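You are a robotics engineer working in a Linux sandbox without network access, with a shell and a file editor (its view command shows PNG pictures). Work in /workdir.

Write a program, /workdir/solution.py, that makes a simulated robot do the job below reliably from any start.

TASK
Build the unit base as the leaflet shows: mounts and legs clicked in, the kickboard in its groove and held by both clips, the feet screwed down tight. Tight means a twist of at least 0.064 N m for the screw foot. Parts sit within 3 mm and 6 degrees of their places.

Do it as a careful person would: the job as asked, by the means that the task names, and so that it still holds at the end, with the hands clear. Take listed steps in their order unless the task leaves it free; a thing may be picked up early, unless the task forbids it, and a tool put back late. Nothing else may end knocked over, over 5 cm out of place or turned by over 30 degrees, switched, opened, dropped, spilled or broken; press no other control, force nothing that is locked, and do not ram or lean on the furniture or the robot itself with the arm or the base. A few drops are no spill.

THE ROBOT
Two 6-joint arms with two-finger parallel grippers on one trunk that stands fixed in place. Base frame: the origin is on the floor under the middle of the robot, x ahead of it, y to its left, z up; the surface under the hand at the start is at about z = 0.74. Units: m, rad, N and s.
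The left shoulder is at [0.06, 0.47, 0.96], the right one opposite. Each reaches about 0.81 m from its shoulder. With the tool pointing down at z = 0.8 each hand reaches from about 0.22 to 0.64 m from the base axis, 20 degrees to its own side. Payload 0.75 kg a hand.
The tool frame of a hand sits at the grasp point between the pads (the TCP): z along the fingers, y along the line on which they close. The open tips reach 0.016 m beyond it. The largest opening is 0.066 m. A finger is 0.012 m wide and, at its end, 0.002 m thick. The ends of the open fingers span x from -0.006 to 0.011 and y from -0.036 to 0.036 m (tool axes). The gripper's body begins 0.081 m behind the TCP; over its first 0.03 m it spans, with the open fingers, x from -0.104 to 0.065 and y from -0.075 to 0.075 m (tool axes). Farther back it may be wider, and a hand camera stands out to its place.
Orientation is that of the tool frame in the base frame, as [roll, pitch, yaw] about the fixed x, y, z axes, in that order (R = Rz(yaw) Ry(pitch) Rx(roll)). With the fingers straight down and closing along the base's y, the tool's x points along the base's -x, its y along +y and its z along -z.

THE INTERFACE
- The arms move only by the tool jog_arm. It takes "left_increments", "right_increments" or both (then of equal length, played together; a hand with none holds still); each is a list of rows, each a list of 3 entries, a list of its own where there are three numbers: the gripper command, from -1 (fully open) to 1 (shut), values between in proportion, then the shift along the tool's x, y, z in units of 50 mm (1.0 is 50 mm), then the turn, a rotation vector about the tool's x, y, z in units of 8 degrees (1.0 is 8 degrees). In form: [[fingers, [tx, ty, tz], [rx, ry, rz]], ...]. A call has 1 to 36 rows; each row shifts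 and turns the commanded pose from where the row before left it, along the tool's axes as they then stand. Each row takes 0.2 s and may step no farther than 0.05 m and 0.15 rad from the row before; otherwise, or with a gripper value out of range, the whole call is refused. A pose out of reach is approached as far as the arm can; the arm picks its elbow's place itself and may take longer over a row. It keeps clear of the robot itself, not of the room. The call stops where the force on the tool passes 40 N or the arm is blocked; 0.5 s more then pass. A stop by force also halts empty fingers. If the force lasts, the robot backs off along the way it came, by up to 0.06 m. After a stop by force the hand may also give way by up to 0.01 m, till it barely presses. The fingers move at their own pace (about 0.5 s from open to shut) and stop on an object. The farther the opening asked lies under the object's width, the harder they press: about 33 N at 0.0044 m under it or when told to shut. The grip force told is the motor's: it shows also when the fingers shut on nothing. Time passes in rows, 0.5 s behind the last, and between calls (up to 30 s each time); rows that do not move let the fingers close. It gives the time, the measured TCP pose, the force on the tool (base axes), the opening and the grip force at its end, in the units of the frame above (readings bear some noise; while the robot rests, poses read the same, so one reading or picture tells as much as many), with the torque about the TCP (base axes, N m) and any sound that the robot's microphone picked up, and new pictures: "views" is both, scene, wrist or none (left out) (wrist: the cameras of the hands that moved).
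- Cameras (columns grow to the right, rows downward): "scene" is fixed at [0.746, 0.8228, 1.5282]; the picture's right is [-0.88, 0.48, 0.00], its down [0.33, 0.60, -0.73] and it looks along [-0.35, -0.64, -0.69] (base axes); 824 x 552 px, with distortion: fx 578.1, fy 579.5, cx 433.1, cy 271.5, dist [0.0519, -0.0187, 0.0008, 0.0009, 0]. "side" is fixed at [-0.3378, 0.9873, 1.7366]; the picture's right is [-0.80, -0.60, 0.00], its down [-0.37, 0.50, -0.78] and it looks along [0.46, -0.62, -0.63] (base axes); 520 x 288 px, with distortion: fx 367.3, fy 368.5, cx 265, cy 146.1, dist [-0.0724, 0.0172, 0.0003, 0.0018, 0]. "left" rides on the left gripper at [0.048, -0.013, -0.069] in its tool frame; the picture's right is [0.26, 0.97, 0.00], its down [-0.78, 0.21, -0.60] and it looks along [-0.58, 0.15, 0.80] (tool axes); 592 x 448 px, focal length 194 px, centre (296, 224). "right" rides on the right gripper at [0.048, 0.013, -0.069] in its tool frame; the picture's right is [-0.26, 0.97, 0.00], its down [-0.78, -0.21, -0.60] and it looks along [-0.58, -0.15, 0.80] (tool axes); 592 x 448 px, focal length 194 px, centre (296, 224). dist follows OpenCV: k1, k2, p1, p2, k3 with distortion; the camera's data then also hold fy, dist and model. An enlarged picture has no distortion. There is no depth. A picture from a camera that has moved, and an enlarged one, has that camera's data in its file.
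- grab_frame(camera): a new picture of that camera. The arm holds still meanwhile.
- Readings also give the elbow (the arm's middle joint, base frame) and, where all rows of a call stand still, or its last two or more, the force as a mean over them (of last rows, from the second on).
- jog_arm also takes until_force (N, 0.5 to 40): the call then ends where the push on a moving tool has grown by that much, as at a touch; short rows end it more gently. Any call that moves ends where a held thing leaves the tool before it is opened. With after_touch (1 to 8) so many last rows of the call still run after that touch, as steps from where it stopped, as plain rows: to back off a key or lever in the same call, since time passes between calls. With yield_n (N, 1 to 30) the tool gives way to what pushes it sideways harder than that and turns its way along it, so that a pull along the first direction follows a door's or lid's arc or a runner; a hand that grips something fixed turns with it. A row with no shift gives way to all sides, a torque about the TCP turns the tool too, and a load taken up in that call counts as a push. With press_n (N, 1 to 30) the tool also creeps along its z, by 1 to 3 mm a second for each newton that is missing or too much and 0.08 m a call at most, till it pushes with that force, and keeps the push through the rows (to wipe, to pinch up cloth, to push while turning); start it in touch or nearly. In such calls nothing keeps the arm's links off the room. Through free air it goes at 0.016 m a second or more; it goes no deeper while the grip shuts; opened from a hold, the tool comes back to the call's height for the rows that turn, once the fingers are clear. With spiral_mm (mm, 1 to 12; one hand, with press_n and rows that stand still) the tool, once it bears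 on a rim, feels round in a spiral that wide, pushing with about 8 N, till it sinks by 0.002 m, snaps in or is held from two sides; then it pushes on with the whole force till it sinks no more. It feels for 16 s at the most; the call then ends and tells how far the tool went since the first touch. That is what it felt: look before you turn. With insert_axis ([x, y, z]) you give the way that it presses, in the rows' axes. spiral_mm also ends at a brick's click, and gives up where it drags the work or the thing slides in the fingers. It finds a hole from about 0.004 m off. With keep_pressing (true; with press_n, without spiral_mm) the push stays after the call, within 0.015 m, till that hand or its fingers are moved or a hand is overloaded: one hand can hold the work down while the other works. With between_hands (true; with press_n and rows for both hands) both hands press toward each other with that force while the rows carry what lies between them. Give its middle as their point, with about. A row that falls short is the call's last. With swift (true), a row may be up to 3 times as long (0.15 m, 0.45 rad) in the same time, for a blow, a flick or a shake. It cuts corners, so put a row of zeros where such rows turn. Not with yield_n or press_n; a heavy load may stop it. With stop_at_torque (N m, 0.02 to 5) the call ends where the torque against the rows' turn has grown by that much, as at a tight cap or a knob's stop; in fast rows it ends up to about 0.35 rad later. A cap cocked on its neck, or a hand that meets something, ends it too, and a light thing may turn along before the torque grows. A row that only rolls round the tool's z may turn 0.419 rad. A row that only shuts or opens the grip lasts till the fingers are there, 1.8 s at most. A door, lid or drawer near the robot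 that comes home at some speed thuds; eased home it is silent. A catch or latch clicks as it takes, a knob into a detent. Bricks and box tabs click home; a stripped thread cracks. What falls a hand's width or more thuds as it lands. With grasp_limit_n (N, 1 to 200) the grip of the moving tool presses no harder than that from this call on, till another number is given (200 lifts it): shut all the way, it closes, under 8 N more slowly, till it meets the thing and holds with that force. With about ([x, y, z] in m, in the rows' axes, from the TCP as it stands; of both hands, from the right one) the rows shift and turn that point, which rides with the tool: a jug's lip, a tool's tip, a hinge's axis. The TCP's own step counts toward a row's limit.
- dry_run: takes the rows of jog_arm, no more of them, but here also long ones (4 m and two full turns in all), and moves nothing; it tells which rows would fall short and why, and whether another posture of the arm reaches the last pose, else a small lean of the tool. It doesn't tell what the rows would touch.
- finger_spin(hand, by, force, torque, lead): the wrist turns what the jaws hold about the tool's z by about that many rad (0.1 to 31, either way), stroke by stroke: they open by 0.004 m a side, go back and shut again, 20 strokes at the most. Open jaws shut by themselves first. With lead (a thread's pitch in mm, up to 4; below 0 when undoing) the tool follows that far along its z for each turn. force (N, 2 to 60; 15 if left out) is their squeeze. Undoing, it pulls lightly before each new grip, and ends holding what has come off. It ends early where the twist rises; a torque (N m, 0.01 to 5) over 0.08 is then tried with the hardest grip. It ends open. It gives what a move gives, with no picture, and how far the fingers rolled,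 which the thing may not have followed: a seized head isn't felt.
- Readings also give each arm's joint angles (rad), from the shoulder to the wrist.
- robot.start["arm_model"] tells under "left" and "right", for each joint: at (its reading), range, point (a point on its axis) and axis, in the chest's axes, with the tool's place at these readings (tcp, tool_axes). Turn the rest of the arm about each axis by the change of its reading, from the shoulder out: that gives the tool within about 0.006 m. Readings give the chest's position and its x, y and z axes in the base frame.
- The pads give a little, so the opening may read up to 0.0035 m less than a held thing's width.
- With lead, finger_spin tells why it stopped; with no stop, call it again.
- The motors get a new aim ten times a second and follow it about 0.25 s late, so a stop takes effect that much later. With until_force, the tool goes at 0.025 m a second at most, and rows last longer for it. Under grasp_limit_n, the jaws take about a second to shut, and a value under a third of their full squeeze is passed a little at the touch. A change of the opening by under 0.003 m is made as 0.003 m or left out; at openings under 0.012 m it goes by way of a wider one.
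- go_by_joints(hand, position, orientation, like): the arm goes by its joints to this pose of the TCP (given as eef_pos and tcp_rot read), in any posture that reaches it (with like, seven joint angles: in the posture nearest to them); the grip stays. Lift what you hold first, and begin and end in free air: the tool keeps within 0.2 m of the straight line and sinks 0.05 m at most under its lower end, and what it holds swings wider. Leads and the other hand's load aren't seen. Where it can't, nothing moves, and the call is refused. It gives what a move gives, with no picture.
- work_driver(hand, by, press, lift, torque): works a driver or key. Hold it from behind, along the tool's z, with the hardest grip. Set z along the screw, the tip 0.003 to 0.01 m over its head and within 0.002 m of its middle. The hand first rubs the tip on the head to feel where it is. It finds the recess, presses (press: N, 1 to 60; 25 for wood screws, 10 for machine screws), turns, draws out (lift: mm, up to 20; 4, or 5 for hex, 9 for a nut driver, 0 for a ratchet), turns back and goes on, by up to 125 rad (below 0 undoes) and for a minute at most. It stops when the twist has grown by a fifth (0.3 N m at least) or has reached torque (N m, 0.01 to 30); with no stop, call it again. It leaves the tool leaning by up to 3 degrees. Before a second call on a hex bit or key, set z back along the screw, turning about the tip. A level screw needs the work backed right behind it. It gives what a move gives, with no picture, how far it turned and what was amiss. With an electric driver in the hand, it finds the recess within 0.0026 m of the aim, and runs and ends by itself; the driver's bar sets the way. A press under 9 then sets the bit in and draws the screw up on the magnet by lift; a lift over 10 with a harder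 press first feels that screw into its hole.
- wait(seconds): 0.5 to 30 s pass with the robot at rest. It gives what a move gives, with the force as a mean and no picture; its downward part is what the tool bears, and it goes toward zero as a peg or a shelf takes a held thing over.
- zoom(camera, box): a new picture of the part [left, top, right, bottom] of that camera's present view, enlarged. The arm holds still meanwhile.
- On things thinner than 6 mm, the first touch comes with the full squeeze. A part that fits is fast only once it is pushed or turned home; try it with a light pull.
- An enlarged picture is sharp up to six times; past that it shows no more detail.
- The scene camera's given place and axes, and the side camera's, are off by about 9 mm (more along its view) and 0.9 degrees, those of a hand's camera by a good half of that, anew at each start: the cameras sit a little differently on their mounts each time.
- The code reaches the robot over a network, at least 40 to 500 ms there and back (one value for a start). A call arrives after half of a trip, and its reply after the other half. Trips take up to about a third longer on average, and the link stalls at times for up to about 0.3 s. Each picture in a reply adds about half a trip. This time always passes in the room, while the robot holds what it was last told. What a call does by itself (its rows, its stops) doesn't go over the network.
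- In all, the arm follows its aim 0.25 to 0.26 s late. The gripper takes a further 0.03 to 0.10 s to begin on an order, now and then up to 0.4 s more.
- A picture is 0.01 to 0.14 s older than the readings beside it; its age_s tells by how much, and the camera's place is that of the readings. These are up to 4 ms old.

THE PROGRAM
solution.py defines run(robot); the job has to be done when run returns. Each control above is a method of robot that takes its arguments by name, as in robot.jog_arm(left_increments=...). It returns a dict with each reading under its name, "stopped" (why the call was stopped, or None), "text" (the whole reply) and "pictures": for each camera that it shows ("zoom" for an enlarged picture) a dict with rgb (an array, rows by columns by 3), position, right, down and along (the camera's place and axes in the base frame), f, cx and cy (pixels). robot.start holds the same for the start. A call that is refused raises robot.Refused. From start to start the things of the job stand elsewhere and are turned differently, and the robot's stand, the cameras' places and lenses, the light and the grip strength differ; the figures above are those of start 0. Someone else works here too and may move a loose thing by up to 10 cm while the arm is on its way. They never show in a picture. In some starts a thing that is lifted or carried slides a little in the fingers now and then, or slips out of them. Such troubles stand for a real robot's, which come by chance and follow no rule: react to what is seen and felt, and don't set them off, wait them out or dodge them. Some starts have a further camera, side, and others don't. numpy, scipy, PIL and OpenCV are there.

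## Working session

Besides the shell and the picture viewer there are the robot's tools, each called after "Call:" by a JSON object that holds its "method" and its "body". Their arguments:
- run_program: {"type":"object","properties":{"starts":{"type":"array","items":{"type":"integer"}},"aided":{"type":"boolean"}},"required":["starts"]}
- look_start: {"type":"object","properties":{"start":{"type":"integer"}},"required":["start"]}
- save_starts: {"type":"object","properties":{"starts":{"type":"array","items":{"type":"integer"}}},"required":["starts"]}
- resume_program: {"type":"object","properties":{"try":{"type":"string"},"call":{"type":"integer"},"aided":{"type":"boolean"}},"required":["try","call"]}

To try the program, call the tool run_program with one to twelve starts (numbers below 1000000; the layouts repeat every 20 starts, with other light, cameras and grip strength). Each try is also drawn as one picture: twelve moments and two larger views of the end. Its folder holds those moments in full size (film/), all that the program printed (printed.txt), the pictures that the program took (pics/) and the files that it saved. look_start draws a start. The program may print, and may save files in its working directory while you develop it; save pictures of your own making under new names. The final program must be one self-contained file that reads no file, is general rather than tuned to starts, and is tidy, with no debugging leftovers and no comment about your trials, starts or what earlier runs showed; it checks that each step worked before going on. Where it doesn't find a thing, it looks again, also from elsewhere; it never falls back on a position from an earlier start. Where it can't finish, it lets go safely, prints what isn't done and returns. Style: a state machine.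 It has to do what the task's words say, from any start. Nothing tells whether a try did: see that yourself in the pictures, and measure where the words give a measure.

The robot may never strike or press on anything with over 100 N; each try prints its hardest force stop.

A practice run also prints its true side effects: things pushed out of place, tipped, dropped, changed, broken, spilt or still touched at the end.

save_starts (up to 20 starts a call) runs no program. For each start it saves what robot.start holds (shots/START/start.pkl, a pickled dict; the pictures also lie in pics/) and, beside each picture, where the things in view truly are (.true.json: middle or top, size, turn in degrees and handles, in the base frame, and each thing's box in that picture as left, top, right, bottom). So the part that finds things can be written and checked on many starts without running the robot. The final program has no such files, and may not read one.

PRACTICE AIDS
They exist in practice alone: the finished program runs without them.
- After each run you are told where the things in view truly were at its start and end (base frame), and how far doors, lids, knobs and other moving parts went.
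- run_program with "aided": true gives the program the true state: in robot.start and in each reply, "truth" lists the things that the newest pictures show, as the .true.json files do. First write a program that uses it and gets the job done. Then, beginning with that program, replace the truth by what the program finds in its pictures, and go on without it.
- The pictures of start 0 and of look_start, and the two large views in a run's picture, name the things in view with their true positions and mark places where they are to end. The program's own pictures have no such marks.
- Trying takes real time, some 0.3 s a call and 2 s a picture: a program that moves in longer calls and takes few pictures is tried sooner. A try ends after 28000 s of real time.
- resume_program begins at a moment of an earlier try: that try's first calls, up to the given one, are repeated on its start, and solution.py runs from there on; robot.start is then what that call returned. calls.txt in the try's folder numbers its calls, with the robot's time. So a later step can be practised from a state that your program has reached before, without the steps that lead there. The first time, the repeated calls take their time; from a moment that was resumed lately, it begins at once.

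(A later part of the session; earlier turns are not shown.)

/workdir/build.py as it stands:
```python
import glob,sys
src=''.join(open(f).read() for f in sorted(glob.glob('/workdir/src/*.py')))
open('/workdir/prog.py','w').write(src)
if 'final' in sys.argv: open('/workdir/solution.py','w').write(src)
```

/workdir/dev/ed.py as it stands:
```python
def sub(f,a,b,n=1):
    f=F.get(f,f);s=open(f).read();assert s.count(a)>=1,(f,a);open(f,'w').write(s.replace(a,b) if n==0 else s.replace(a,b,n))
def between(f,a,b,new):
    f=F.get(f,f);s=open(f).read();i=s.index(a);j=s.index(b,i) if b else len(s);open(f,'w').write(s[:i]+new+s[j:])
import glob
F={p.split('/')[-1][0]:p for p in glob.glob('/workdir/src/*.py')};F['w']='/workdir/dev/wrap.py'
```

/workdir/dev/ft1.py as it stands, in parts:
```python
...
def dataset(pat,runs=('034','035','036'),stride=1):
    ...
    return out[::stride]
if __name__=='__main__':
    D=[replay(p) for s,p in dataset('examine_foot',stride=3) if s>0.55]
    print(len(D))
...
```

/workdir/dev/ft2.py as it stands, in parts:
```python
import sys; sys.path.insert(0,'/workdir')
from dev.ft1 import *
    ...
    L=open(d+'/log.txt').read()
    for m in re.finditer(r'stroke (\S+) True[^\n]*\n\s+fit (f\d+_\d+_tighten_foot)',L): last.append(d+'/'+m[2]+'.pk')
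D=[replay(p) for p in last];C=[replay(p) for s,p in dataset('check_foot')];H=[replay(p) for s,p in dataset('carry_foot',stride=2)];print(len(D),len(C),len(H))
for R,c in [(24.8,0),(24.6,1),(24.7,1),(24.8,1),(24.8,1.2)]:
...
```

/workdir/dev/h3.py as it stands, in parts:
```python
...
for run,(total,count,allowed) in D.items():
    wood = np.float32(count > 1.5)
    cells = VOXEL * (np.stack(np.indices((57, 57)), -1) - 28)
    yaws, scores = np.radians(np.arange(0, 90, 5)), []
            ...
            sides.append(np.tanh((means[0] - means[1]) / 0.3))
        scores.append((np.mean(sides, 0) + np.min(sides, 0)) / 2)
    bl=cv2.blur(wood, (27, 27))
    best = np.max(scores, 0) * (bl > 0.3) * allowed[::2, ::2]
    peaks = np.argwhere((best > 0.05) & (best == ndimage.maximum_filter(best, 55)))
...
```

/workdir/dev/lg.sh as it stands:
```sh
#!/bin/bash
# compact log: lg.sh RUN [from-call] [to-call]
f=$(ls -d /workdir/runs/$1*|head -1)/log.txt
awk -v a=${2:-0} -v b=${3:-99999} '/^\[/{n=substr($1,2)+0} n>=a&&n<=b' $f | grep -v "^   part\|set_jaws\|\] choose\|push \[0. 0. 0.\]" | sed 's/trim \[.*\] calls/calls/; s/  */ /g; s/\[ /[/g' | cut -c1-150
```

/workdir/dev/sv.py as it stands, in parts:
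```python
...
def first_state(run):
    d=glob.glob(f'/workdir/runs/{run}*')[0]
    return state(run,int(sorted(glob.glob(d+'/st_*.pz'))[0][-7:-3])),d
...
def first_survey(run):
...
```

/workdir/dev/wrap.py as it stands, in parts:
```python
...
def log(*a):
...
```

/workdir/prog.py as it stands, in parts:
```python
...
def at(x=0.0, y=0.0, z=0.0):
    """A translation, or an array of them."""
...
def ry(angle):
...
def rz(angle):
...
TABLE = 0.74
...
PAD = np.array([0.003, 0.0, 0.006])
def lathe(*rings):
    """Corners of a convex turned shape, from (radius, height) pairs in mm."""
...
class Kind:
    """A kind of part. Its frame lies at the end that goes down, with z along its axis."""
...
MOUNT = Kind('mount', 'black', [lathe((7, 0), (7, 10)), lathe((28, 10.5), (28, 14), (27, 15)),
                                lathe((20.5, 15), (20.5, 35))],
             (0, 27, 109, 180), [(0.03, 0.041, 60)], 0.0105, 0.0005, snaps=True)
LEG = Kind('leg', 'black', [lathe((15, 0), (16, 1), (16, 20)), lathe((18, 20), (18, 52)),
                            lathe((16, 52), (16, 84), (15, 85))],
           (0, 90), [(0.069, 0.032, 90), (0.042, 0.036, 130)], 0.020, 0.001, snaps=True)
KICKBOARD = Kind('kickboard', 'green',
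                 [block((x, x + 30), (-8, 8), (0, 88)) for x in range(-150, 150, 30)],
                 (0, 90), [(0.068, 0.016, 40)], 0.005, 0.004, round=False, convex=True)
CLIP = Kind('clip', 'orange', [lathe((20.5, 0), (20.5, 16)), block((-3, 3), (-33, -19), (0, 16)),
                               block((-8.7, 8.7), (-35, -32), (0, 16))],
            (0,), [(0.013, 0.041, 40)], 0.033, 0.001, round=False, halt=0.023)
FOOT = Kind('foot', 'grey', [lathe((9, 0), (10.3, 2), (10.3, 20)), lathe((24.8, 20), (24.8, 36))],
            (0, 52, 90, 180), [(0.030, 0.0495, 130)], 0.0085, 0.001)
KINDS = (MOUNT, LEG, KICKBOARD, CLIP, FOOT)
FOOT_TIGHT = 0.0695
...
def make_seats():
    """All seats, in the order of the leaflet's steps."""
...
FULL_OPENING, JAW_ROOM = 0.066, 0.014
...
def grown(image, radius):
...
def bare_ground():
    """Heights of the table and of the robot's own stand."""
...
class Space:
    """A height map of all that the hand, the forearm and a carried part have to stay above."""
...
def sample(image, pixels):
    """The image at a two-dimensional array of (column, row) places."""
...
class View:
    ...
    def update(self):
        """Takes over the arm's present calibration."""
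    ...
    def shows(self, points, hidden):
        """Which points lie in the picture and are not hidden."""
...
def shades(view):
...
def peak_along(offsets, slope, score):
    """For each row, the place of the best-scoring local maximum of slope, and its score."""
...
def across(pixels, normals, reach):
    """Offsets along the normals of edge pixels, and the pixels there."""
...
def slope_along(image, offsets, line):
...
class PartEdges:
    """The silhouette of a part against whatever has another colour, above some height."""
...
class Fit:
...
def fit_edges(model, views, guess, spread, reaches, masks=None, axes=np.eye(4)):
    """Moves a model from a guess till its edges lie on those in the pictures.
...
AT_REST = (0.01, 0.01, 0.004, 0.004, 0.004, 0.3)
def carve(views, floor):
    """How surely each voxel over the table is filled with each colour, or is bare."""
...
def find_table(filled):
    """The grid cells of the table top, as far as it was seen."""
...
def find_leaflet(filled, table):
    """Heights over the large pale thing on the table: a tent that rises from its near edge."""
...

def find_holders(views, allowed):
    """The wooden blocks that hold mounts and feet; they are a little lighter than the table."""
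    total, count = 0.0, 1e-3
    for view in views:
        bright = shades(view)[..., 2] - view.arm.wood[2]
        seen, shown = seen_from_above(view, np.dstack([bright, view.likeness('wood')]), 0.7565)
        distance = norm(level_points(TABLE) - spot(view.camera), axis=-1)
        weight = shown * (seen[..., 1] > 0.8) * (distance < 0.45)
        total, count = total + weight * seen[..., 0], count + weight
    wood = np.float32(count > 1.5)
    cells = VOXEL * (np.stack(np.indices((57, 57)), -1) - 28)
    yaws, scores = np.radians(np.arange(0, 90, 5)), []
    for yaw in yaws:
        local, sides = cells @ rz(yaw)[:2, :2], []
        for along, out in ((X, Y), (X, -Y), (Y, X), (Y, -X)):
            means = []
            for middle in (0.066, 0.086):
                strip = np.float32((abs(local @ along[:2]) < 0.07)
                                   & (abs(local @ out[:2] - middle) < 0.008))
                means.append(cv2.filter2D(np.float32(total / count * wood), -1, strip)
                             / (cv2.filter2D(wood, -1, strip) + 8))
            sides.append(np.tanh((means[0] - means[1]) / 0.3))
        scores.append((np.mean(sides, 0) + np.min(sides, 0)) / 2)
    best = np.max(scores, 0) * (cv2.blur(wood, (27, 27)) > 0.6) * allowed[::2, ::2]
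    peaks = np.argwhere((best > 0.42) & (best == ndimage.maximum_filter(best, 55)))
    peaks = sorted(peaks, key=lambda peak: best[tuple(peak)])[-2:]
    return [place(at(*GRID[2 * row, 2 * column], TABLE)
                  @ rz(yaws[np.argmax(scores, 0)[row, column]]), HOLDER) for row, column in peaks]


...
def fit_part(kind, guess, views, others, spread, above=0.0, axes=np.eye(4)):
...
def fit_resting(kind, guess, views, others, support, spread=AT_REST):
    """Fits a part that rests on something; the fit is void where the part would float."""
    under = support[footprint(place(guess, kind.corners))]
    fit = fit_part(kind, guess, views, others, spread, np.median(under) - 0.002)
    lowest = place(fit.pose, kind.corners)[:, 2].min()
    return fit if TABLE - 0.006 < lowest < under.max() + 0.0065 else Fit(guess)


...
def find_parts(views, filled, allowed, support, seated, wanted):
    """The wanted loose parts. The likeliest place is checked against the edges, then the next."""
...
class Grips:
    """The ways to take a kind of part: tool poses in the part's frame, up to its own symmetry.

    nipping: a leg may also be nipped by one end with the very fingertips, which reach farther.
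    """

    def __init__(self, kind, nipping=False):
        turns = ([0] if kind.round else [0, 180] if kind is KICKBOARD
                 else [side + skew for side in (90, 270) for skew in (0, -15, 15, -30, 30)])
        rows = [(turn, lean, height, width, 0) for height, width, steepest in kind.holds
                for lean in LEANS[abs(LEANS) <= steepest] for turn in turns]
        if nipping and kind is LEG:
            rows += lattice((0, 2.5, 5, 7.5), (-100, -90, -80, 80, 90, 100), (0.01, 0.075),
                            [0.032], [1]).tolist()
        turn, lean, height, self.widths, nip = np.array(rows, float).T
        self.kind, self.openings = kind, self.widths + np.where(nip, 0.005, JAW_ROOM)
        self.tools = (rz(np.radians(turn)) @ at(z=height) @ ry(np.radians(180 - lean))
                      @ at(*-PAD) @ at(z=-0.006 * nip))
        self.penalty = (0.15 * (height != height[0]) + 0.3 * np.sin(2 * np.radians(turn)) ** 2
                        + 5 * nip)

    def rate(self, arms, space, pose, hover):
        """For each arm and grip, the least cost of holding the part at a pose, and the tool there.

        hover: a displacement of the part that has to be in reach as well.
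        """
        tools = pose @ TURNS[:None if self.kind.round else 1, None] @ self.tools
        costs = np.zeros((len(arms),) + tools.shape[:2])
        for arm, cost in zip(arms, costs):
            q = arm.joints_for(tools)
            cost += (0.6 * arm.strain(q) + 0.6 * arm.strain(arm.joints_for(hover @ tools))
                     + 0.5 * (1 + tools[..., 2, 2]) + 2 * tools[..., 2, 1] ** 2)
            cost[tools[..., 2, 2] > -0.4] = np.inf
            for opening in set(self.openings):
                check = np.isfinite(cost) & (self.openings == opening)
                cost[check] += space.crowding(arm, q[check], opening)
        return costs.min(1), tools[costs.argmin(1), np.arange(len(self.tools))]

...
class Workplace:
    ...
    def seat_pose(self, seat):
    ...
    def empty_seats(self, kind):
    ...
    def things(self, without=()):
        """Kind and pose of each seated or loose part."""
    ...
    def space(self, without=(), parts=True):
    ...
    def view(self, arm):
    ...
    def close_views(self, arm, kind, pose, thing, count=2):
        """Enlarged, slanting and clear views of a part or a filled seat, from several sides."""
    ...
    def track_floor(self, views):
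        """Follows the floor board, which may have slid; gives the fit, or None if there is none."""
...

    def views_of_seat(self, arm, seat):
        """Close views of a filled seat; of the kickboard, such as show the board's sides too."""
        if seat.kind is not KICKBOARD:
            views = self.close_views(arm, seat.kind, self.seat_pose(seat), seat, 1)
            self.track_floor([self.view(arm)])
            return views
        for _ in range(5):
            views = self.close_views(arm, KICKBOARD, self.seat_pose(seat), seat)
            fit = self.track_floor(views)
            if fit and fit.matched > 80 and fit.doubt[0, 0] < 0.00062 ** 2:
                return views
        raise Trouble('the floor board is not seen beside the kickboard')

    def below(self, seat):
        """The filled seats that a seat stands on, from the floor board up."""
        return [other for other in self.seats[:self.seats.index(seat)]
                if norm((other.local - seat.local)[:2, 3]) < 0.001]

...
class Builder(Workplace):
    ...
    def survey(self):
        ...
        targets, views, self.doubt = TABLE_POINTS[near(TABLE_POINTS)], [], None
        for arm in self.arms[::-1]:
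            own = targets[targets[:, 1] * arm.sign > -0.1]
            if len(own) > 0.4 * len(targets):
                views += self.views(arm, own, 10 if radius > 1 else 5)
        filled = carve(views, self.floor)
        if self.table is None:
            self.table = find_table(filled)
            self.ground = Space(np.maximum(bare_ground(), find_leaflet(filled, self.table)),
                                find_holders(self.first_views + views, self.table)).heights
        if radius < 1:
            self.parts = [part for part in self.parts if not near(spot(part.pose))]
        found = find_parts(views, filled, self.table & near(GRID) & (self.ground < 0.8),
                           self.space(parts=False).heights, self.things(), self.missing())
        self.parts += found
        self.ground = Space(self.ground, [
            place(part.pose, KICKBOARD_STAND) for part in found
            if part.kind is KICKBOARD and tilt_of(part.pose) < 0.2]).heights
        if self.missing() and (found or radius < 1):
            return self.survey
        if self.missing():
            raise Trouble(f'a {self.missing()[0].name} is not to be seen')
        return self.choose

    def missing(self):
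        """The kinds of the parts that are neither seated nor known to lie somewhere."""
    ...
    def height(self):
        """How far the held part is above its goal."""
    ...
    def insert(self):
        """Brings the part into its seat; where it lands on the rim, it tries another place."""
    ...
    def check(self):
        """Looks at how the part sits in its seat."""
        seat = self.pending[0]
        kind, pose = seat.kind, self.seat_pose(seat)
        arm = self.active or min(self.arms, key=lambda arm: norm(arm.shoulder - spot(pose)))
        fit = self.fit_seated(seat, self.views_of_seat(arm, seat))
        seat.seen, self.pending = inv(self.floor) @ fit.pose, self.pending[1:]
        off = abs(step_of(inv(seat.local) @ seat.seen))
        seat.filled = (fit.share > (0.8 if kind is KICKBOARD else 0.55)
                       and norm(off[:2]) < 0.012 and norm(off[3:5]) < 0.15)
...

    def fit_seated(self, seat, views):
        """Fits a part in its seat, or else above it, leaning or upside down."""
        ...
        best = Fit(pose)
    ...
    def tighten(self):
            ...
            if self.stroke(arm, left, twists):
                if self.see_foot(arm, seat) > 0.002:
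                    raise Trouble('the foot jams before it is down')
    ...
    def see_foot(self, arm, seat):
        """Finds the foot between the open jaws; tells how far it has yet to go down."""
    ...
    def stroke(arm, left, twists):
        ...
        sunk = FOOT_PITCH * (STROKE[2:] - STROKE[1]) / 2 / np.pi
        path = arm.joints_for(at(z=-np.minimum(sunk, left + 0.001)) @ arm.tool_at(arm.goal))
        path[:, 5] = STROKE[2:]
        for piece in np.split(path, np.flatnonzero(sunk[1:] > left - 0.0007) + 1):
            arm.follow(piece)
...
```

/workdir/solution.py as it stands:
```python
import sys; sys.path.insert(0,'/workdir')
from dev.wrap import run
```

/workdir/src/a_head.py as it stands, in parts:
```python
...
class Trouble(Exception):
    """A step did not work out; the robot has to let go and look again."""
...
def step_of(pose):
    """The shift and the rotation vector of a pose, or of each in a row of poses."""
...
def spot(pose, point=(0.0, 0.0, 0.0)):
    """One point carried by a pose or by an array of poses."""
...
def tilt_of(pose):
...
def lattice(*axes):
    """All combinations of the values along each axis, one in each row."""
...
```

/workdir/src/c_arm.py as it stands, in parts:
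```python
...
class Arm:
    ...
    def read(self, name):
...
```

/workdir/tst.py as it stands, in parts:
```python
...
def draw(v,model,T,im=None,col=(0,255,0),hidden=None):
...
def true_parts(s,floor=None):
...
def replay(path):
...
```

```bash
cd /workdir && export OMP_NUM_THREADS=1 && cat > dev/ft3.py <<'EOF'
import sys; sys.path.insert(0,'/workdir')
from dev.ft1 import *
NEW=replace(FOOT,pieces=[FOOT.pieces[0],lathe((23.6,20),(24.6,21),(24.6,35),(23.6,36))])
OPT=dict(k=0,white=1)
def own(view, colour, body, hidden):
    likeness = view.likeness(colour)
    inside, around = (body > 0) & (hidden == 0), (grown(body, 30) > body) & (hidden == 0)
    bare = view.likeness('wood') + view.likeness('white')*(colour!='grey' or OPT['white'])
    if min(inside.sum(), around.sum()) < 3000 or bare[inside].mean() > 0.6:
        return likeness
    bins = shades(view) @ [[7, 20, 30], [0, 0, -30], [0, -20, 0]] + [-12, 8, 10]
    bins = np.clip(bins, 0, 31).astype(int) @ [1024, 32, 1]
    inner, outer = (ndimage.gaussian_filter(np.bincount(bins[region], minlength=32 ** 3).reshape(32, 32, 32) / region.sum(), 0.7).ravel()[bins] for region in (inside, around))
    return np.float32((inner + 2e-4 * likeness) / (inner + outer + 2e-4))
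prog.own_likeness=own
def search(self, view, pixels, normals, reach, hidden):
    offsets, line = across(pixels, normals, reach)
    slope = norm(slope_along(np.float32(view.rgb), offsets, line), axis=2)
    likeness = self.likeness[view]
    inner, outer = (sample(likeness, line + k * normals[:, None]) for k in (-2.5, 2.5))
    score = np.sqrt(slope) * inner * (1.15 - outer) * (sample(hidden, line) == 0)*(slope>OPT['k']*np.percentile(slope,25))
    shift, score = peak_along(offsets, slope, score)
    blends = (score <= 0.25) & (outer[:, len(offsets) // 2] > 0.5)
    return shift, score > 0.25, len(pixels) - 0.6 * blends.sum()
PartEdges.search=search
def load(pat,stride,least=0.4):
    out=[]
    for s,p in dataset(pat,stride=stride):
        if s<least: continue
        m,v,g,sp,r,ms,ax=replay(p)
        out.append((NEW if m.kind.name=='foot' else m.kind,m.above,v,g,sp,r,ms,ax,p[19:-3]))
    return out
def run(S):
    fs=[fit_edges(PartEdges(k,a),v,g,s,r,ms,ax) for k,a,v,g,s,r,ms,ax,_ in S]
    for e in S:
        for v in e[2]: v.classes=None
    return np.array([f.share for f in fs])
if __name__=='__main__':
    sets={n:load(n,st,l) for n,st,l in [('check_foot',1,.4),('examine_foot',4,.55),('tighten_foot',12,.4),('check_leg',5,.7),('check_mount',5,.7),('examine_leg',10,.7),('check_kickboard',3,.7),('check_clip',3,.7)]}
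    posts=[e for e in load('carry_leg',2) if len(e[0].pieces)>3 and e[1]>0.75];sets['post']=posts
    sets['NO foot']=[(NEW,g[2,3]+0.085,v,g@at(z=0.0765),IN_ITS_SEAT,r,[x.hidden for x in v],ax,p) for k,a,v,g,s,r,ms,ax,p in posts]
    sets['NO clip']=[(CLIP,0.758,v,g@at(z=0.052),IN_ITS_SEAT,r,[x.hidden for x in v],ax,p) for k,a,v,g,s,r,ms,ax,p in posts if len(k.pieces)==6]
    sets['NO leg']=[(LEG,0.783,v,g@at(z=0.015),IN_ITS_SEAT,r,[x.hidden for x in v],ax,p) for k,a,v,g,s,r,ms,ax,p in load('check_mount',4)]
    sets['NO post']=[(posts[-1][0],0.758,v,at(*g[:2,3],0.7625),ON_THE_FLOOR,r,ms,ax,p) for k,a,v,g,s,r,ms,ax,p in sets['tighten_foot']]
    for o in [(0,1),(0,0),(2.5,0),(4,0)]:
        OPT.update(k=o[0],white=o[1]);print(o)
        for n,S in sets.items():
            s=run(S);i=np.argsort(-s if 'NO' in n else s)[:4];print('  ',n,len(S),'%.3f'%s.mean(),s[i].round(2),S[i[0]][-1][:14],S[i[1]][-1][:14])
EOF
time python3 dev/ft3.py
```

```text
(0, 1)
   check_foot 68 0.926 [0.54 0.58 0.59 0.63] tart144/f1184_ tart140/f1451_
   examine_foot 18 0.946 [0.84 0.86 0.93 0.93] tart144/f1344_ tart132/f1650_
   tighten_foot 28 0.891 [0.79 0.8  0.81 0.82] tart121/f1347_ tart131/f1678_
   check_leg 14 0.992 [0.96 0.97 0.99 0.99] tart133/f0771_ tart140/f0739_
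   check_mount 14 0.956 [0.93 0.94 0.94 0.95] tart133/f0430_ tart129/f0398_
   examine_leg 17 0.912 [0.83 0.86 0.86 0.87] tart131/f0561_ tart134/f0601_
   check_kickboard 14 0.969 [0.93 0.94 0.96 0.96] tart143/f1005_ tart148/f1726_
   check_clip 12 0.997 [0.97 1.   1.   1.  ] tart145/f0996_ tart121/f0909_
   post 52 0.956 [0.53 0.7  0.76 0.77] tart144/f1314_ tart157/f1318_
   NO foot 52 0.458 [0.93 0.92 0.68 0.59] tart144/f1314_ tart144/f1475_
   NO clip 36 0.477 [0.76 0.65 0.6  0.58] tart145/f0978_ tart138/f0962_
   NO leg 18 0.486 [0.6  0.59 0.57 0.55] tart121/f0202_ tart145/f0203_
   NO post 28 0.588 [0.67 0.66 0.65 0.65] tart145/f1234_ tart139/f1220_
(0, 0)
   check_foot 68 0.933 [0.58 0.59 0.63 0.64] tart140/f1451_ tart121/f1166_
   examine_foot 18 0.953 [0.86 0.93 0.93 0.94] tart132/f1650_ tart157/f1299_
   tighten_foot 28 0.891 [0.79 0.8  0.81 0.82] tart121/f1347_ tart131/f1678_
   check_leg 14 0.992 [0.96 0.97 0.99 0.99] tart133/f0771_ tart140/f0739_
   check_mount 14 0.956 [0.93 0.94 0.94 0.95] tart133/f0430_ tart129/f0398_
   examine_leg 17 0.912 [0.83 0.86 0.86 0.87] tart131/f0561_ tart134/f0601_
   check_kickboard 14 0.969 [0.93 0.94 0.96 0.96] tart143/f1005_ tart148/f1726_
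   check_clip 12 0.997 [0.97 1.   1.   1.  ] tart145/f0996_ tart121/f0909_
   post 52 0.956 [0.53 0.7  0.76 0.77] tart144/f1314_ tart157/f1318_
   NO foot 52 0.478 [0.93 0.92 0.68 0.59] tart144/f1314_ tart144/f1475_
   NO clip 36 0.477 [0.76 0.65 0.6  0.58] tart145/f0978_ tart138/f0962_
   NO leg 18 0.486 [0.6  0.59 0.57 0.55] tart121/f0202_ tart145/f0203_
   NO post 28 0.588 [0.67 0.66 0.65 0.65] tart145/f1234_ tart139/f1220_
(2.5, 0)
   check_foot 68 0.932 [0.58 0.58 0.63 0.63] tart140/f1451_ tart121/f1166_
   examine_foot 18 0.952 [0.85 0.93 0.93 0.94] tart132/f1650_ tart157/f1299_
   tighten_foot 28 0.891 [0.79 0.8  0.81 0.82] tart121/f1347_ tart131/f1678_
   check_leg 14 0.992 [0.96 0.97 0.99 0.99] tart133/f0771_ tart140/f0739_
   check_mount 14 0.956 [0.93 0.94 0.94 0.95] tart133/f0430_ tart129/f0398_
   examine_leg 17 0.922 [0.86 0.87 0.88 0.89] tart131/f0561_ tart138/f0609_
   check_kickboard 14 0.970 [0.93 0.94 0.96 0.96] tart143/f1005_ tart148/f1726_
   check_clip 12 0.997 [0.97 1.   1.   1.  ] tart145/f0996_ tart121/f0909_
   post 52 0.952 [0.36 0.68 0.77 0.79] tart144/f1314_ tart157/f1318_
   NO foot 52 0.456 [0.93 0.92 0.65 0.58] tart144/f1314_ tart144/f1475_
   NO clip 36 0.467 [0.77 0.7  0.59 0.57] tart145/f0978_ tart138/f0962_
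   NO leg 18 0.461 [0.6  0.59 0.58 0.52] tart130/f0207_ tart121/f0202_
   NO post 28 0.562 [0.64 0.64 0.63 0.63] tart145/f1234_ tart143/f1305_
(4, 0)
   check_foot 68 0.931 [0.58 0.59 0.59 0.61] tart140/f1451_ tart121/f1166_
   examine_foot 18 0.951 [0.85 0.93 0.93 0.94] tart132/f1650_ tart148/f1581_
   tighten_foot 28 0.891 [0.79 0.8  0.81 0.82] tart121/f1347_ tart131/f1678_
   check_leg 14 0.992 [0.96 0.97 0.99 0.99] tart133/f0771_ tart140/f0739_
   check_mount 14 0.955 [0.92 0.93 0.94 0.95] tart129/f0398_ tart133/f0430_
   examine_leg 17 0.923 [0.86 0.87 0.89 0.89] tart130/f0529_ tart131/f0561_
   check_kickboard 14 0.969 [0.93 0.94 0.96 0.96] tart143/f1005_ tart148/f1726_
   check_clip 12 0.997 [0.97 1.   1.   1.  ] tart145/f0996_ tart121/f0909_
   post 52 0.950 [0.36 0.7  0.74 0.79] tart144/f1314_ tart157/f1318_
   NO foot 52 0.355 [0.93 0.92 0.55 0.49] tart144/f1314_ tart144/f1475_
   NO clip 36 0.414 [0.74 0.67 0.64 0.55] tart145/f0978_ tart138/f0962_
   NO leg 18 0.340 [0.54 0.41 0.4  0.39] tart121/f0202_ tart148/f0208_
   NO post 28 0.411 [0.5  0.49 0.47 0.47] tart143/f1305_ tart140/f1188_
real	1m37.463s
user	1m30.879s
sys	0m4.027s
```

```bash
cd /workdir && export OMP_NUM_THREADS=1 && cat > dev/ft4.py <<'EOF'
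import sys; sys.path.insert(0,'/workdir')
from dev.ft3 import *
OPT.update(k=5,white=0)
S=load('check_foot',1);s=run(S);ims=[]
print(np.sort(s)[:12])
for i in np.argsort(s)[:4]:
    k,a,v,g,sp,r,ms,ax,p=S[i];m=PartEdges(k,a);f=fit_edges(m,v,g,sp,r,ms,ax);print(p,f.share,step_of(inv(g)@f.pose)*1e3)
    for rr in [(4,2.5,1.5),(7,4,2.5,2.5,1.5,1.5)]:
        f2=fit_edges(m,v,g,sp,rr,ms,ax);print('   ',rr,f2.share,step_of(inv(g)@f2.pose)*1e3)
    im=draw(v[0],m,g,None,(0,0,255),ms[0]);im=draw(v[0],m,f.pose,im,(0,255,0),ms[0])
    ims.append(np.vstack([cv2.resize(im,(444,336)),cv2.resize(np.dstack([np.uint8(m.likeness[v[0]]*255)]*3),(444,336))]))
cv2.imwrite('v/a.png',np.hstack(ims))
EOF
python3 dev/ft4.py
```

```text
[0.58 0.59 0.6  0.61 0.66 0.87 0.89 0.93 0.93 0.93 0.93 0.93]
tart140/f1451_68_check_foot 0.5845070422535211 [  -4.81    3.97  -11.93 -136.   -132.01  129.83]
    (4, 2.5, 1.5) 0.9489795918367347 [ 0.22 -0.45 -6.53 -0.83 -1.59 32.63]
    (7, 4, 2.5, 2.5, 1.5, 1.5) 0.5939226519337016 [  -3.95    3.25  -10.95 -123.34 -152.92 -104.28]
tart121/f1166_48_check_foot 0.5910543130990416 [ -6.44  -2.74 -11.04 122.04 -81.15  47.82]
    (4, 2.5, 1.5) 0.9144736842105263 [ 0.67  0.7  -5.93  7.62 -8.01  3.27]
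    (7, 4, 2.5, 2.5, 1.5, 1.5) 0.5863192182410424 [ -6.09  -2.83 -10.97  91.41 -47.8  176.48]
tart131/f1371_50_check_foot 0.5950540958268933 [   5.06   10.44  -12.73 -175.05   80.26  -32.89]
    (4, 2.5, 1.5) 0.5195473251028806 [  1.23   0.65  -4.36  64.7  -51.25  56.52]
    (7, 4, 2.5, 2.5, 1.5, 1.5) 0.6308411214953271 [   4.68    9.13  -11.76 -178.18   81.66   12.1 ]
tart129/f1485_71_check_foot 0.6110154905335629 [  -8.38    8.36  -12.08 -143.49 -125.38   82.02]
    (4, 2.5, 1.5) 0.5645161290322581 [ -0.25   0.06  -4.45  40.15  51.99 -60.73]
    (7, 4, 2.5, 2.5, 1.5, 1.5) 0.6468531468531469 [  -8.31    8.26  -11.99 -127.37 -136.71 -105.04]
```

```bash
cd /workdir && bash dev/lg.sh 036_start144 1345 1800 | grep -v "stroke\|set_jaws\|tighten_foot\|settle\|_floor \|push\|height" | head -90; grep "^   part foot" runs/036_start144/log.txt | tr '\n' ' ' | sed 's/   part foot//g'
```

```text
 floor [347.4 -32.6 758. ] -92.9
[1352 t2310 r1872 c156] survey 
 missing ['foot']
[1368 t2345 r1901 c164] survey 
!! survey: a foot is not to be seen
 missing ['foot']
[1429 t2469 r2013 c197] recover 
 floor [347.2 -32.4 758. ] -93.0
[1436 t2510 r2039 c197] examine right foot at [318. -260. 740.] tilt 0 lean 0/0 w 0.050 -> seat[100. -68. 81.]
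 fit f1446_65_examine_foot 278 0.79 d [0.4 0.5 -1.8] [-1.4 0.3 14.1]
 fit f1446_66_examine_foot 130 0.38 d [-1.5 -0.5 -5.3] [0.2 -0.2 5.3]
 fit f1446_67_examine_foot 269 0.77 d [-7.7 4.1 -1.2] [-1.2 1. 10.1]
 fit f1446_68_examine_foot 114 0.37 d [-3.8 1.1 -2.4] [-1.1 -14.3 30.2]
 fit f1446_69_examine_foot 169 0.48 d [2.5 -1.4 1.2] [-15.2 -11.1 -4.2]
 fit f1446_70_examine_foot 142 0.43 d [3.5 -0.5 -2.4] [5.4 0.2 -1.5]
[1446 t2532 r2054 c199] pick right foot at [319. -260. 739.] tilt 1 lean 1/0 w 0.050 -> seat[100. -68. 81.]
 fit f1452_71_pick_foot 156 0.83 d [0.2 -0.3 -0.6] [0.4 0. -0.4]
 reach [-0.33 -1.11 0.86] calls 1
[1458 t2553 r2068 c199] carry right foot at [319. -260. 738.] tilt 0 lean 0/0 w 0.050 -> seat[100. -68. 81.]
 fit f1462_72_carry_foot 134 0.88 d [-0.1 0.2 1.3] [1.2 1. -0.1]
 fit f1464_74_carry_leg 0 0.00 d [-0. 0. -0.] [-0. -0. -0.]
!! carry: the seat of the foot is not where it was
[1464 t2559 r2074 c199] recover 
 floor [347.3 -33.7 758. ] -92.9
[1469 t2573 r2085 c200] carry right foot at [319. -260. 738.] tilt 0 lean 2/1 w 0.050 -> seat[100. -68. 81.]
 fit f1473_76_carry_foot 140 0.92 d [0.1 0. -0.4] [0.7 -1.1 0.2]
 fit f1475_78_carry_leg 151 0.76 d [2.8 1. 1.5] [0.5 -0.7 -0.1]
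[1475 t2585 r2096 c200] insert 
[1479 t2592 r2104 c200] press 
[1481 t2594 r2108 c200] release 
[1485 t2600 r2114 c200] check 
 fit f1491_80_check_foot 149 0.85 d [0.1 1.5 -0.8] [-1.9 0.4 -0.8]
 fit f1491_81_check_foot 150 0.85 d [0. 1.3 -7.5] [-1.9 0.6 1.2]
[1491 t2605 r2119 c201] tighten 
[1579 t2744 r2302 c202] examine right foot at [697. -346. 740.] tilt 0 lean 40/40 w 0.050 -> seat[-100. 90. 81.]
 fit f1589_88_examine_foot 276 0.85 d [1.4 -0.4 -0.8] [0.2 2. 7.1]
 fit f1589_89_examine_foot 142 0.44 d [-0.2 0.1 -5.6] [-0.2 2.2 16. ]
[1589 t2762 r2315 c203] pick right foot at [697. -347. 739.] tilt 2 lean 38/40 w 0.050 -> seat[-100. 90. 81.]
 fit f1595_90_pick_foot 158 0.81 d [-0.7 1.1 0.4] [-0.8 -0.2 -0. ]
 reach [-0.7 -0.36 0.3 ] calls 1
[1602 t2784 r2332 c203] carry right foot at [696. -346. 740.] tilt 1 lean 38/40 w 0.050 -> seat[-100. 90. 81.]
 fit f1607_91_carry_foot 162 0.95 d [-1.6 -0.4 1.3] [-0.7 -0.3 0.1]
 fit f1609_93_carry_leg 188 0.94 d [-0.3 0.8 -0.8] [-0. -0.1 0. ]
[1609 t2795 r2346 c204] insert 
[1615 t2806 r2358 c204] press 
[1617 t2808 r2363 c204] release 
[1621 t2813 r2369 c204] check 
 fit f1626_95_check_foot 141 0.89 d [-0.6 0.8 0.2] [-1.4 -1.2 -2.8]
[1626 t2817 r2373 c204] tighten 
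[1723 t2980 r2558 c205] survey 
 missing []
[1786 t3094 r2646 c220] make_room 
[1786 t3094 r2648 c222] make_room 
!! make_room: there is no way to take a foot to its seat
[1786 t3094 r2650 c223] recover 
done 14/15 troubles 8 calls 1786 t 3094 real 2650 cpu 223
 [ 609. -354.  759.] 0  [ 267. -427.  758.] 0  [ 697. -346.  758.] 0  [ 446. -565.  758.] 0  [ 267. -427.  758.] 0  [ 697. -346.  758.] 0  [ 267. -427.  758.] 0  [ 697. -346.  758.] 0  [ 697. -346.  758.] 0  [ 318. -260.  758.] 0  [ 697. -346.  758.] 0  [ 318. -260.  758.] 0  [ 203. -435.  758.] 179 
```

```bash
cd /workdir && for f in runs/03[1-6]*/log.txt; do awk -v f=$f '/^\[.*\] carry/{c=$0} /^!!.*(left the tool|left the jaws|not seen in the jaws)/{print substr(f,6,12), c, substr($0,1,50)}' $f; done | sed 's/  */ /g' | cut -c1-200; echo; grep -h "fit.*_carry_\(leg\|mount\|foot\|clip\|kickboard\)" runs/03[3-6]*/log.txt | sed 's/\[/ /g; s/\]/ /g' | awk '$4>0.75 && ($6*$6+$7*$7+$8*$8>9 || $9*$9+$10*$10>25){print}' | sed 's/  */ /g' | cut -c1-100; for k in leg mount foot clip kickboard; do echo $k $(grep -h "\] pick .* $k at" runs/03[1-6]*/log.txt | wc -l); done
```

```text
031_start107 [498 t981 r1546 c162] carry right leg at [ 295. -224. 757.] tilt 89 lean 30/60 w 0.032 -> station tilt 0[-90. 10. 0.] !! carry: right arm: stopped in row 11 (right hand
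031_start115 [570 t1345 r1827 c154] carry right leg at [ 579. -204. 758.] tilt 90 lean 30/59 w 0.032 -> station tilt 0[ 0. -55. 0.] !! carry: right arm: stopped in row 9 (right hand)
033_start128 [514 t1016 r990 c99] carry left leg at [ 406. -153. 757.] tilt 90 lean 30/59 w 0.032 -> station tilt 0[-90. 10. 0.] !! carry: left arm: stopped in row 6 (left hand): 
033_start128 [964 t1867 r1727 c140] carry left kickboard at [377. 340. 744.] tilt 0 lean 0/0 w 0.016 -> seat[ -0. -112. -5.] !! carry: left arm: stopped in row 5 (left hand): 
033_start136 [622 t1166 r1096 c119] carry right leg at [ 349. -281. 758.] tilt 90 lean 10/0 w 0.032 -> station tilt 89[ 319. -174. 1.] !! carry: right arm: stopped in row 6 (right hand)
034_start121 [655 t1238 r1078 c92] carry right leg at [ 184. -274. 757.] tilt 90 lean 32/60 w 0.032 -> station tilt 0[ -0. -55. 0.] !! carry: the leg is not seen in the jaws
034_start121 [667 t1270 r1119 c93] carry right leg at [ 184. -274. 757.] tilt 90 lean 32/60 w 0.032 -> seat[-100. -68. 4.] !! carry: the leg is not seen in the jaws
035_start132 [611 t1078 r946 c88] carry left leg at [ 327. -237. 757.] tilt 89 lean 40/50 w 0.032 -> station tilt 0[-90. 10. 0.] !! carry: left arm: stopped in row 18 (left hand):
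036_start140 [455 t881 r736 c78] carry right leg at [ 627. -104. 758.] tilt 90 lean 15/15 w 0.032 -> station tilt 90[193. -40. 0.] !! carry: right arm: stopped in row 8 (right hand)
036_start143 [724 t1343 r1078 c91] carry right leg at [ 346. -148. 758.] tilt 90 lean 30/60 w 0.032 -> station tilt 0[217. -0. -18.] !! carry: right arm: stopped in row 14 (right hand

 fit f1418_63_carry_foot 155 0.86 d 0.2 -0.6 1.5 -9.4 5.4 0. 
 fit f0761_83_carry_leg 114 0.78 d 1.2 2. 5.1 -0.6 2.1 0.3 
 fit f0761_84_carry_leg 128 0.85 d 0.4 1.3 -1.3 -8.5 8.4 -0.3 
 fit f0845_97_carry_kickboard 89 0.98 d -0. 0.6 5.7 0.1 0.2 -0.2 
 fit f1338_55_carry_foot 144 0.94 d 1.3 0.8 3. 0.7 -0.8 0.3 
 fit f0754_75_carry_leg 108 1.00 d 0.6 -1.4 0.3 -7.5 -2.3 0.4 
 fit f0708_74_carry_leg 118 0.99 d -0.5 0.5 -5.1 -2.3 -0.1 0.1 
 fit f0744_83_carry_leg 132 0.97 d -0.1 -0.4 -8.5 0.3 0.1 0.2 
 fit f0794_90_carry_kickboard 108 1.00 d -0. 2.6 -6. 0.7 -2.4 -0.9 
 fit f0414_28_carry_mount 170 0.95 d 1.7 -1.4 -6.2 -1. -1. -0. 
 fit f0671_65_carry_leg 122 0.98 d 0.1 0.3 -5.8 0.3 -0.5 -0. 
 fit f1349_49_carry_leg 167 0.96 d -4.1 3.2 -0.4 -0.3 -0.1 0.1 
 fit f1156_36_carry_foot 138 0.81 d 0.4 -0.7 7.6 0.5 0.6 -0. 
 fit f1295_53_carry_leg 159 0.94 d -1.2 2.4 -1.9 0.3 -0.2 -0. 
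 fit f0633_63_carry_leg 159 0.97 d 0.6 -5.4 0.4 -0.9 -0.2 0.1 
 fit f0669_68_carry_leg 120 0.98 d 1. -9.2 2.4 -0.1 2.6 0.6 
 fit f0792_87_carry_leg 122 0.77 d -0.6 -0.5 5. 0.3 3.2 0.7 
 fit f0792_88_carry_leg 141 0.89 d -0.5 -0.7 -1.3 -10.8 3.3 0.3 
 fit f1328_54_carry_leg 175 0.86 d -1.8 2.2 -1.3 -0. -0. 0. 
 fit f0866_88_carry_leg 122 0.96 d -3.4 0.4 0.6 -0.4 -3. 0.1 
 fit f1201_30_carry_foot 165 0.87 d -1.2 -2.8 1.4 -1. -0.6 0.3 
 fit f1454_66_carry_foot 153 0.86 d -0.8 -0.6 0.7 3.8 10.2 -0. 
 fit f1319_52_carry_foot 145 0.94 d 0.9 -1.6 4. -1.3 -0.2 -0.1 
 fit f0761_78_carry_leg 126 0.98 d -0.4 0.3 -5.7 1. 0.2 0.1 
 fit f0749_81_carry_leg 126 0.98 d 0.2 0.4 -3.2 -0.1 0.3 0.1 
 fit f1417_75_carry_leg 177 0.88 d -2.3 3.4 -0.8 -0.2 -0.1 -0.4 
 fit f0683_68_carry_leg 146 0.91 d 0.4 0. -5.6 0.2 0.2 0.2 
 fit f1604_87_carry_foot 137 0.89 d 1.4 -0.4 2.7 -1.7 -0.2 -0.2 
 fit f0412_35_carry_leg 93 0.78 d 0. -0.7 -7.3 0.6 -1. -0.2 
 fit f0412_36_carry_leg 106 0.90 d 0.4 -0.7 -5.2 1.1 0.2 0.3 
 fit f0637_74_carry_leg 110 1.00 d -0.2 -0.1 -3.7 -0.4 -0.2 0.1 
 fit f0816_97_carry_leg 106 0.76 d 0.4 -2.1 5.8 1.3 1.3 0.2 
 fit f0816_99_carry_leg 115 0.82 d -0.1 -1.3 0.4 -9.9 -2.9 0.1 
 fit f1475_78_carry_leg 151 0.76 d 2.8 1. 1.5 0.5 -0.7 -0.1 
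leg 247
mount 120
foot 98
clip 56
kickboard 26
```

```bash
cd /workdir && cp -r src old/src_036 && cat > dev/e3.py <<'EOF'
from ed import *
sub('b',"""FOOT = Kind('foot', 'grey', [lathe((9, 0), (10.3, 2), (10.3, 20)), lathe((24.8, 20), (24.8, 36))],
""","""FOOT = Kind('foot', 'grey', [lathe((9, 0), (10.3, 2), (10.3, 20)),
                             lathe((23.6, 20), (24.6, 21), (24.6, 35), (23.6, 36))],
""")
sub('k',"np.minimum(sunk, left + 0.001)","np.clip(sunk, None, max(left, 0))")
sub('k',"np.clip(sunk, None, max(left, 0))","np.minimum(sunk, max(left, 0))")
sub('k',"sunk[1:] > left - 0.0007","sunk[1:] > left - 0.002")
sub('k',"self.see_foot(arm, seat) > 0.002:","self.see_foot(arm, seat) > 0.0028:")
sub('e',"    bare = view.likeness('wood') + view.likeness('white')\n","    bare = view.likeness('wood') + view.likeness('white') * (colour != 'grey')\n")
sub('e',"""        score = np.sqrt(slope) * inner * (1.15 - outer) * (sample(hidden, line) == 0)
        shift, score = peak_along(offsets, slope, score)
""","""        edges = (slope > 4.5 * np.percentile(slope, 25)) & (sample(hidden, line) == 0)
        shift, score = peak_along(offsets, slope, edges * np.sqrt(slope) * inner * (1.15 - outer))
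""")
# holders
sub('f','''def find_holders(views, allowed):
    """The wooden blocks that hold mounts and feet; they are a little lighter than the table."""
''','''def find_holders(views, filled, allowed):
    """The wooden blocks for mounts and feet: lighter than the table, or with mounts in them."""
''')
sub('f',"    wood = np.float32(count > 1.5)\n","    wood, mounts = np.float32(count > 1.5), np.float32(filled['black'][6] > 0.4)\n")
sub('f',"""        scores.append((np.mean(sides, 0) + np.min(sides, 0)) / 2)
    best = np.max(scores, 0) * (cv2.blur(wood, (27, 27)) > 0.6) * allowed[::2, ::2]
""","""        holes = np.float32(norm(abs(local) - 0.043, axis=-1) < 0.018)
        taken = cv2.filter2D(mounts, -1, holes / holes.sum())
        scores.append((np.mean(sides, 0) + np.min(sides, 0)) / 2 + 0.7 * np.maximum(taken - 0.2, 0))
    known = cv2.blur(np.maximum(wood, grown(mounts, 1)), (27, 27)) > 0.65
    best = np.max(scores, 0) * known * allowed[::2, ::2]
""")
sub('f',"    return fit if TABLE - 0.006 < lowest < under.max() + 0.0065 else Fit(guess)","    highest = under.max() + (0.011 if kind is MOUNT else 0.0065)\n    return fit if TABLE - 0.006 < lowest < highest else Fit(guess)")
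sub('k',"""            self.ground = Space(np.maximum(bare_ground(), find_leaflet(filled, self.table)),
                                find_holders(self.first_views + views, self.table)).heights
""","""            self.ground = Space(np.maximum(bare_ground(), find_leaflet(filled, self.table)),
                                find_holders(self.first_views + views, filled, self.table)).heights
""")
# looks
between('h',"    def views_of_seat(","    def below(","")
sub('k','''        if self.missing():
            raise Trouble(f'a {self.missing()[0].name} is not to be seen')
        return self.choose
''','''        return self.search_seats if self.missing() else self.choose

    def search_seats(self):
        """Looks for a missing part in the seats that are taken to be empty."""
        kind = self.missing()[0]
        for seat in self.empty_seats(kind):
            if self.look_at(seat).share > 0.8:
                seat.filled, self.pending = True, [seat]
                return self.check
        raise Trouble(f'a {kind.name} is not to be seen')
''')
between('k','''        kind, pose = seat.kind, self.seat_pose(seat)
        arm = self.active or min(''',"        seat.seen, self.pending =",'''        kind, fit = seat.kind, self.look_at(seat)
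''')
sub('k',"(0.8 if kind is KICKBOARD else 0.55)","(0.8 if kind is KICKBOARD else 0.65)")
sub('k',"    def fit_seated(",'''    def look_at(self, seat):
        """Fits the part in a seat, from more and more sides till it is clearly seen.

        The kickboard is measured against the floor board's sides in the very same pictures.
        """
        pose, gauged = self.seat_pose(seat), seat.kind is KICKBOARD
        arm = self.active or min(self.arms, key=lambda arm: norm(arm.shoulder - spot(pose)))
        for count in range(1 + gauged, 5):
            views = self.close_views(arm, seat.kind, self.seat_pose(seat), seat, count)
            floor = self.track_floor(views if gauged else [self.view(arm)])
            fit = self.fit_seated(seat, views)
            sure = floor and floor.matched > 60 and (floor.doubt[0, 0] < 0.00062 ** 2 or not gauged)
            if fit.share > 0.8 and (sure or not gauged):
                return fit
        if not sure:
            raise Trouble('the floor board is not where it was')
        return fit

    def fit_seated(''')
# deeper grips
between('g',"        if nipping and kind is LEG:","    def rate(",'''        if kind is LEG:
            rows += [(*row[:4], 0.004) for row in rows if abs(row[1]) >= 40]
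        if kind is LEG and nipping:
            rows += lattice((0, 2.5, 5, 7.5), (-100, -90, -80, 80, 90, 100), (0.01, 0.075),
                            [0.032], [-0.006]).tolist()
        turn, lean, height, self.widths, depth = np.array(rows, float).T
        self.kind, self.openings = kind, self.widths + np.where(depth < 0, 0.005, JAW_ROOM)
        self.tools = (rz(np.radians(turn)) @ at(z=height) @ ry(np.radians(180 - lean))
                      @ at(*-PAD) @ at(z=depth))
        self.penalty = (0.15 * (height != height[0]) + 0.3 * np.sin(2 * np.radians(turn)) ** 2
                        + 5 * (depth < 0) - 0.15 * (depth > 0))

''')
sub('g',"    nipping: a leg may also be nipped","    A leg that is taken from the side sits more safely deep in the jaws, where there is room.\n    nipping: a leg may also be nipped")
EOF
cd dev && python3 e3.py && cd .. && python3 build.py && awk 'length>100{print FILENAME":"FNR": "$0}' src/*.py; cat lay.py | head -20; cat > dev/sv2.py <<'EOF'
import sys; sys.path.insert(0,'/workdir')
from dev.sv import *
for d in sorted(sum([glob.glob(f'/workdir/runs/{r}*') for r in sys.argv[1:]],[])):
    run=d.split('/')[-1];s=int(run.split('start')[1]);t0=time.time()
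    b,first,views=first_survey(run);b.parts=[];b.seats=make_seats()
    m=re.findall(r'floor \[\s*(\S+)\s+(\S+)\s+(\S+)\s*\] (\S+)\n\[\d+ [^\]]*\] survey',open(d+'/log.txt').read())[0]
    b.floor=at(*np.array(m[:3],float)/1e3)@rz(np.radians(float(m[3])))
    filled=carve(views,b.floor);b.table=find_table(filled);H=find_holders(first+views,filled,b.table)
    b.ground=Space(np.maximum(bare_ground(), find_leaflet(filled, b.table)),H).heights
    found=find_parts(views, filled, b.table & (b.ground < 0.8), b.space(parts=False).heights, b.things(), b.missing())
    T=true_parts(s,b.floor);err=[]
    for k,P,tilt in T:
        c=[(norm(spot(p.pose,k.middle)-spot(P,k.middle))*1e3,np.degrees(tilt_of(p.pose))) for p in found if p.kind is k];e=min(c,default=(999,0))
        if e[0]>7 or abs(e[1]-tilt)>12: err.append('%s %d tilt %d/%d'%(k.name,e[0],e[1],tilt))
    print(run,len(found),[tuple(int(x) for x in h.mean(0)[:2]*1e3) for h in H],err,'%.0fs'%(time.time()-t0),flush=True)
EOF
export OMP_NUM_THREADS=1; (python3 dev/sv2.py 036 033 > /tmp/s1.txt 2>&1 &) ; timeout 570 python3 dev/sv2.py 034 035; cat /tmp/s1.txt
```

```text
import json,glob,pickle,numpy as np
def truth(s):
    seen={}
    for f in sorted(glob.glob(f'/workdir/shots/{s}/pics/*.true.json')):
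        d=json.load(open(f));d=d if isinstance(d,list) else d['things'] if 'things' in d else list(d.values())[0]
        for t in d:seen[(t['name'],tuple(t['centre']))]=t
    return list(seen.values())
if __name__=='__main__':
  for s in range(20):
    st=pickle.load(open(f'shots/{s}/start.pkl','rb'));T=truth(s)
    b=[t for t in T if t['name']=='unit floor'][0]
    legs=[t for t in T if t['name']=='unit leg']
    f=lambda t:'(%d,%d,%d y%d t%d)'%(*(np.array(t['centre'])*1e3),t['yaw'],t['tilt'])
    print(s,len(T),st['chest position'],'' if np.allclose(st['chest axes'],np.eye(3)) else st['chest axes'],f(b),'L',*map(f,legs))
034_start121 15 [(440, -300), (470, 420)] [] 65s
034_start122 15 [(500, 299), (495, -410)] [] 70s
034_start126 15 [(415, -355), (435, 370)] [] 52s
034_start129 15 [(534, -300), (550, 415)] [] 60s
034_start131 15 [(530, -255), (615, 450)] [] 65s
034_start157 15 [(485, -300), (500, 410)] [] 69s
035_start130 15 [(530, -250), (545, 464)] [] 52s
035_start132 15 [(485, -245), (504, 490)] [] 66s
035_start133 15 [(485, -350), (530, 355)] [] 52s
033_start123 15 [(430, -300), (440, 424)] [] 56s
033_start124 15 [(430, -399), (435, 335)] [] 63s
033_start125 15 [(480, -255), (500, 454)] [] 55s
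033_start128 15 [(445, 464), (435, -240)] [] 59s
033_start136 15 [(475, -345), (489, 370)] [] 51s
033_start137 15 [(485, -300), (500, 410)] [] 55s
036_start140 14 [(430, -250), (525, 454)] ['clip 147 tilt 0/0'] 62s
036_start143 15 [(430, -300), (445, 424)] [] 66s
036_start144 15 [(430, -399), (435, 335)] [] 51s
```

```bash
cd /workdir && export OMP_NUM_THREADS=1; cat > dev/sv3.py <<'EOF'
import sys; sys.path.insert(0,'/workdir')
from dev.sv import *
import prog,inspect,textwrap
src=textwrap.dedent(inspect.getsource(PartEdges.search)).replace('4.5 *','K[0] *');K=[0];g=dict(vars(prog),K=K);exec(src,g);PartEdges.search=g['search']
R={}
for run in sys.argv[1:]:
    s=int(run.split('start')[1]);b,first,views=first_survey(run);d=glob.glob(f'runs/{run}')[0]
    m=re.findall(r'floor \[\s*(\S+)\s+(\S+)\s+(\S+)\s*\] (\S+)\n\[\d+ [^\]]*\] survey',open(d+'/log.txt').read())[0]
    b.floor=at(*np.array(m[:3],float)/1e3)@rz(np.radians(float(m[3])))
    T=true_parts(s,b.floor)
    for k,P,tilt in T:
        mid=spot(P,k.middle)[None];close=sorted((v for v in views if v.shows(mid,v.hidden)[0]),key=lambda v:norm(spot(v.camera)-mid))[:6]
        out=[]
        for kk in (0,3,4.5):
            K[0]=kk;f=fit_part(k,P,close,[(a,c) for a,c,_ in T if c is not P],AT_REST,0.738);out.append((f.share,f.matched))
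        R.setdefault(k.name,[]).append(out)
        if k is CLIP: print(run,np.array(out).round(2).tolist())
for k,v in R.items(): print(k,np.mean(v,0).T,np.min(v,0).T)
EOF
python3 dev/sv3.py 036_start140 036_start155 036_start148 035_start134 035_start138 034_start121; cat /tmp/s1.txt | tail -3
```

```text
036_start140 [[0.85, 351.0], [0.84, 349.0], [0.81, 336.0]]
036_start140 [[0.88, 361.0], [0.86, 352.0], [0.78, 318.0]]
036_start155 [[0.87, 367.0], [0.87, 366.0], [0.87, 367.0]]
036_start155 [[0.89, 331.0], [0.9, 333.0], [0.86, 320.0]]
036_start148 [[0.88, 202.0], [0.88, 201.0], [0.83, 191.0]]
036_start148 [[0.9, 319.0], [0.89, 314.0], [0.86, 305.0]]
035_start134 [[0.84, 366.0], [0.76, 331.0], [0.48, 208.0]]
035_start134 [[0.87, 390.0], [0.81, 361.0], [0.61, 271.0]]
035_start138 [[0.92, 334.0], [0.9, 327.0], [0.86, 312.0]]
035_start138 [[0.89, 338.0], [0.87, 332.0], [0.81, 309.0]]
034_start121 [[0.9, 373.0], [0.88, 366.0], [0.81, 333.0]]
034_start121 [[0.85, 388.0], [0.85, 387.0], [0.78, 358.0]]
kickboard [[  0.86   0.84   0.79]
 [415.   405.67 381.17]] [[  0.79   0.74   0.66]
 [356.   336.   301.  ]]
clip [[  0.88   0.86   0.78]
 [343.33 334.92 302.33]] [[  0.84   0.76   0.48]
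 [202.   201.   191.  ]]
mount [[  0.88   0.87   0.87]
 [258.54 257.83 256.79]] [[  0.73   0.72   0.72]
 [124.   124.   124.  ]]
leg [[  0.88   0.88   0.86]
 [439.46 438.54 430.04]] [[  0.76   0.78   0.76]
 [275.   275.   268.  ]]
foot [[  0.82   0.81   0.78]
 [250.96 250.21 239.71]] [[  0.73   0.72   0.63]
 [135.   136.   124.  ]]
036_start145 15 [(480, -250), (500, 454)] [] 56s
036_start148 15 [(445, 470), (435, -240)] [] 46s
036_start155 15 [(610, 359), (485, -350)] [] 54s
```

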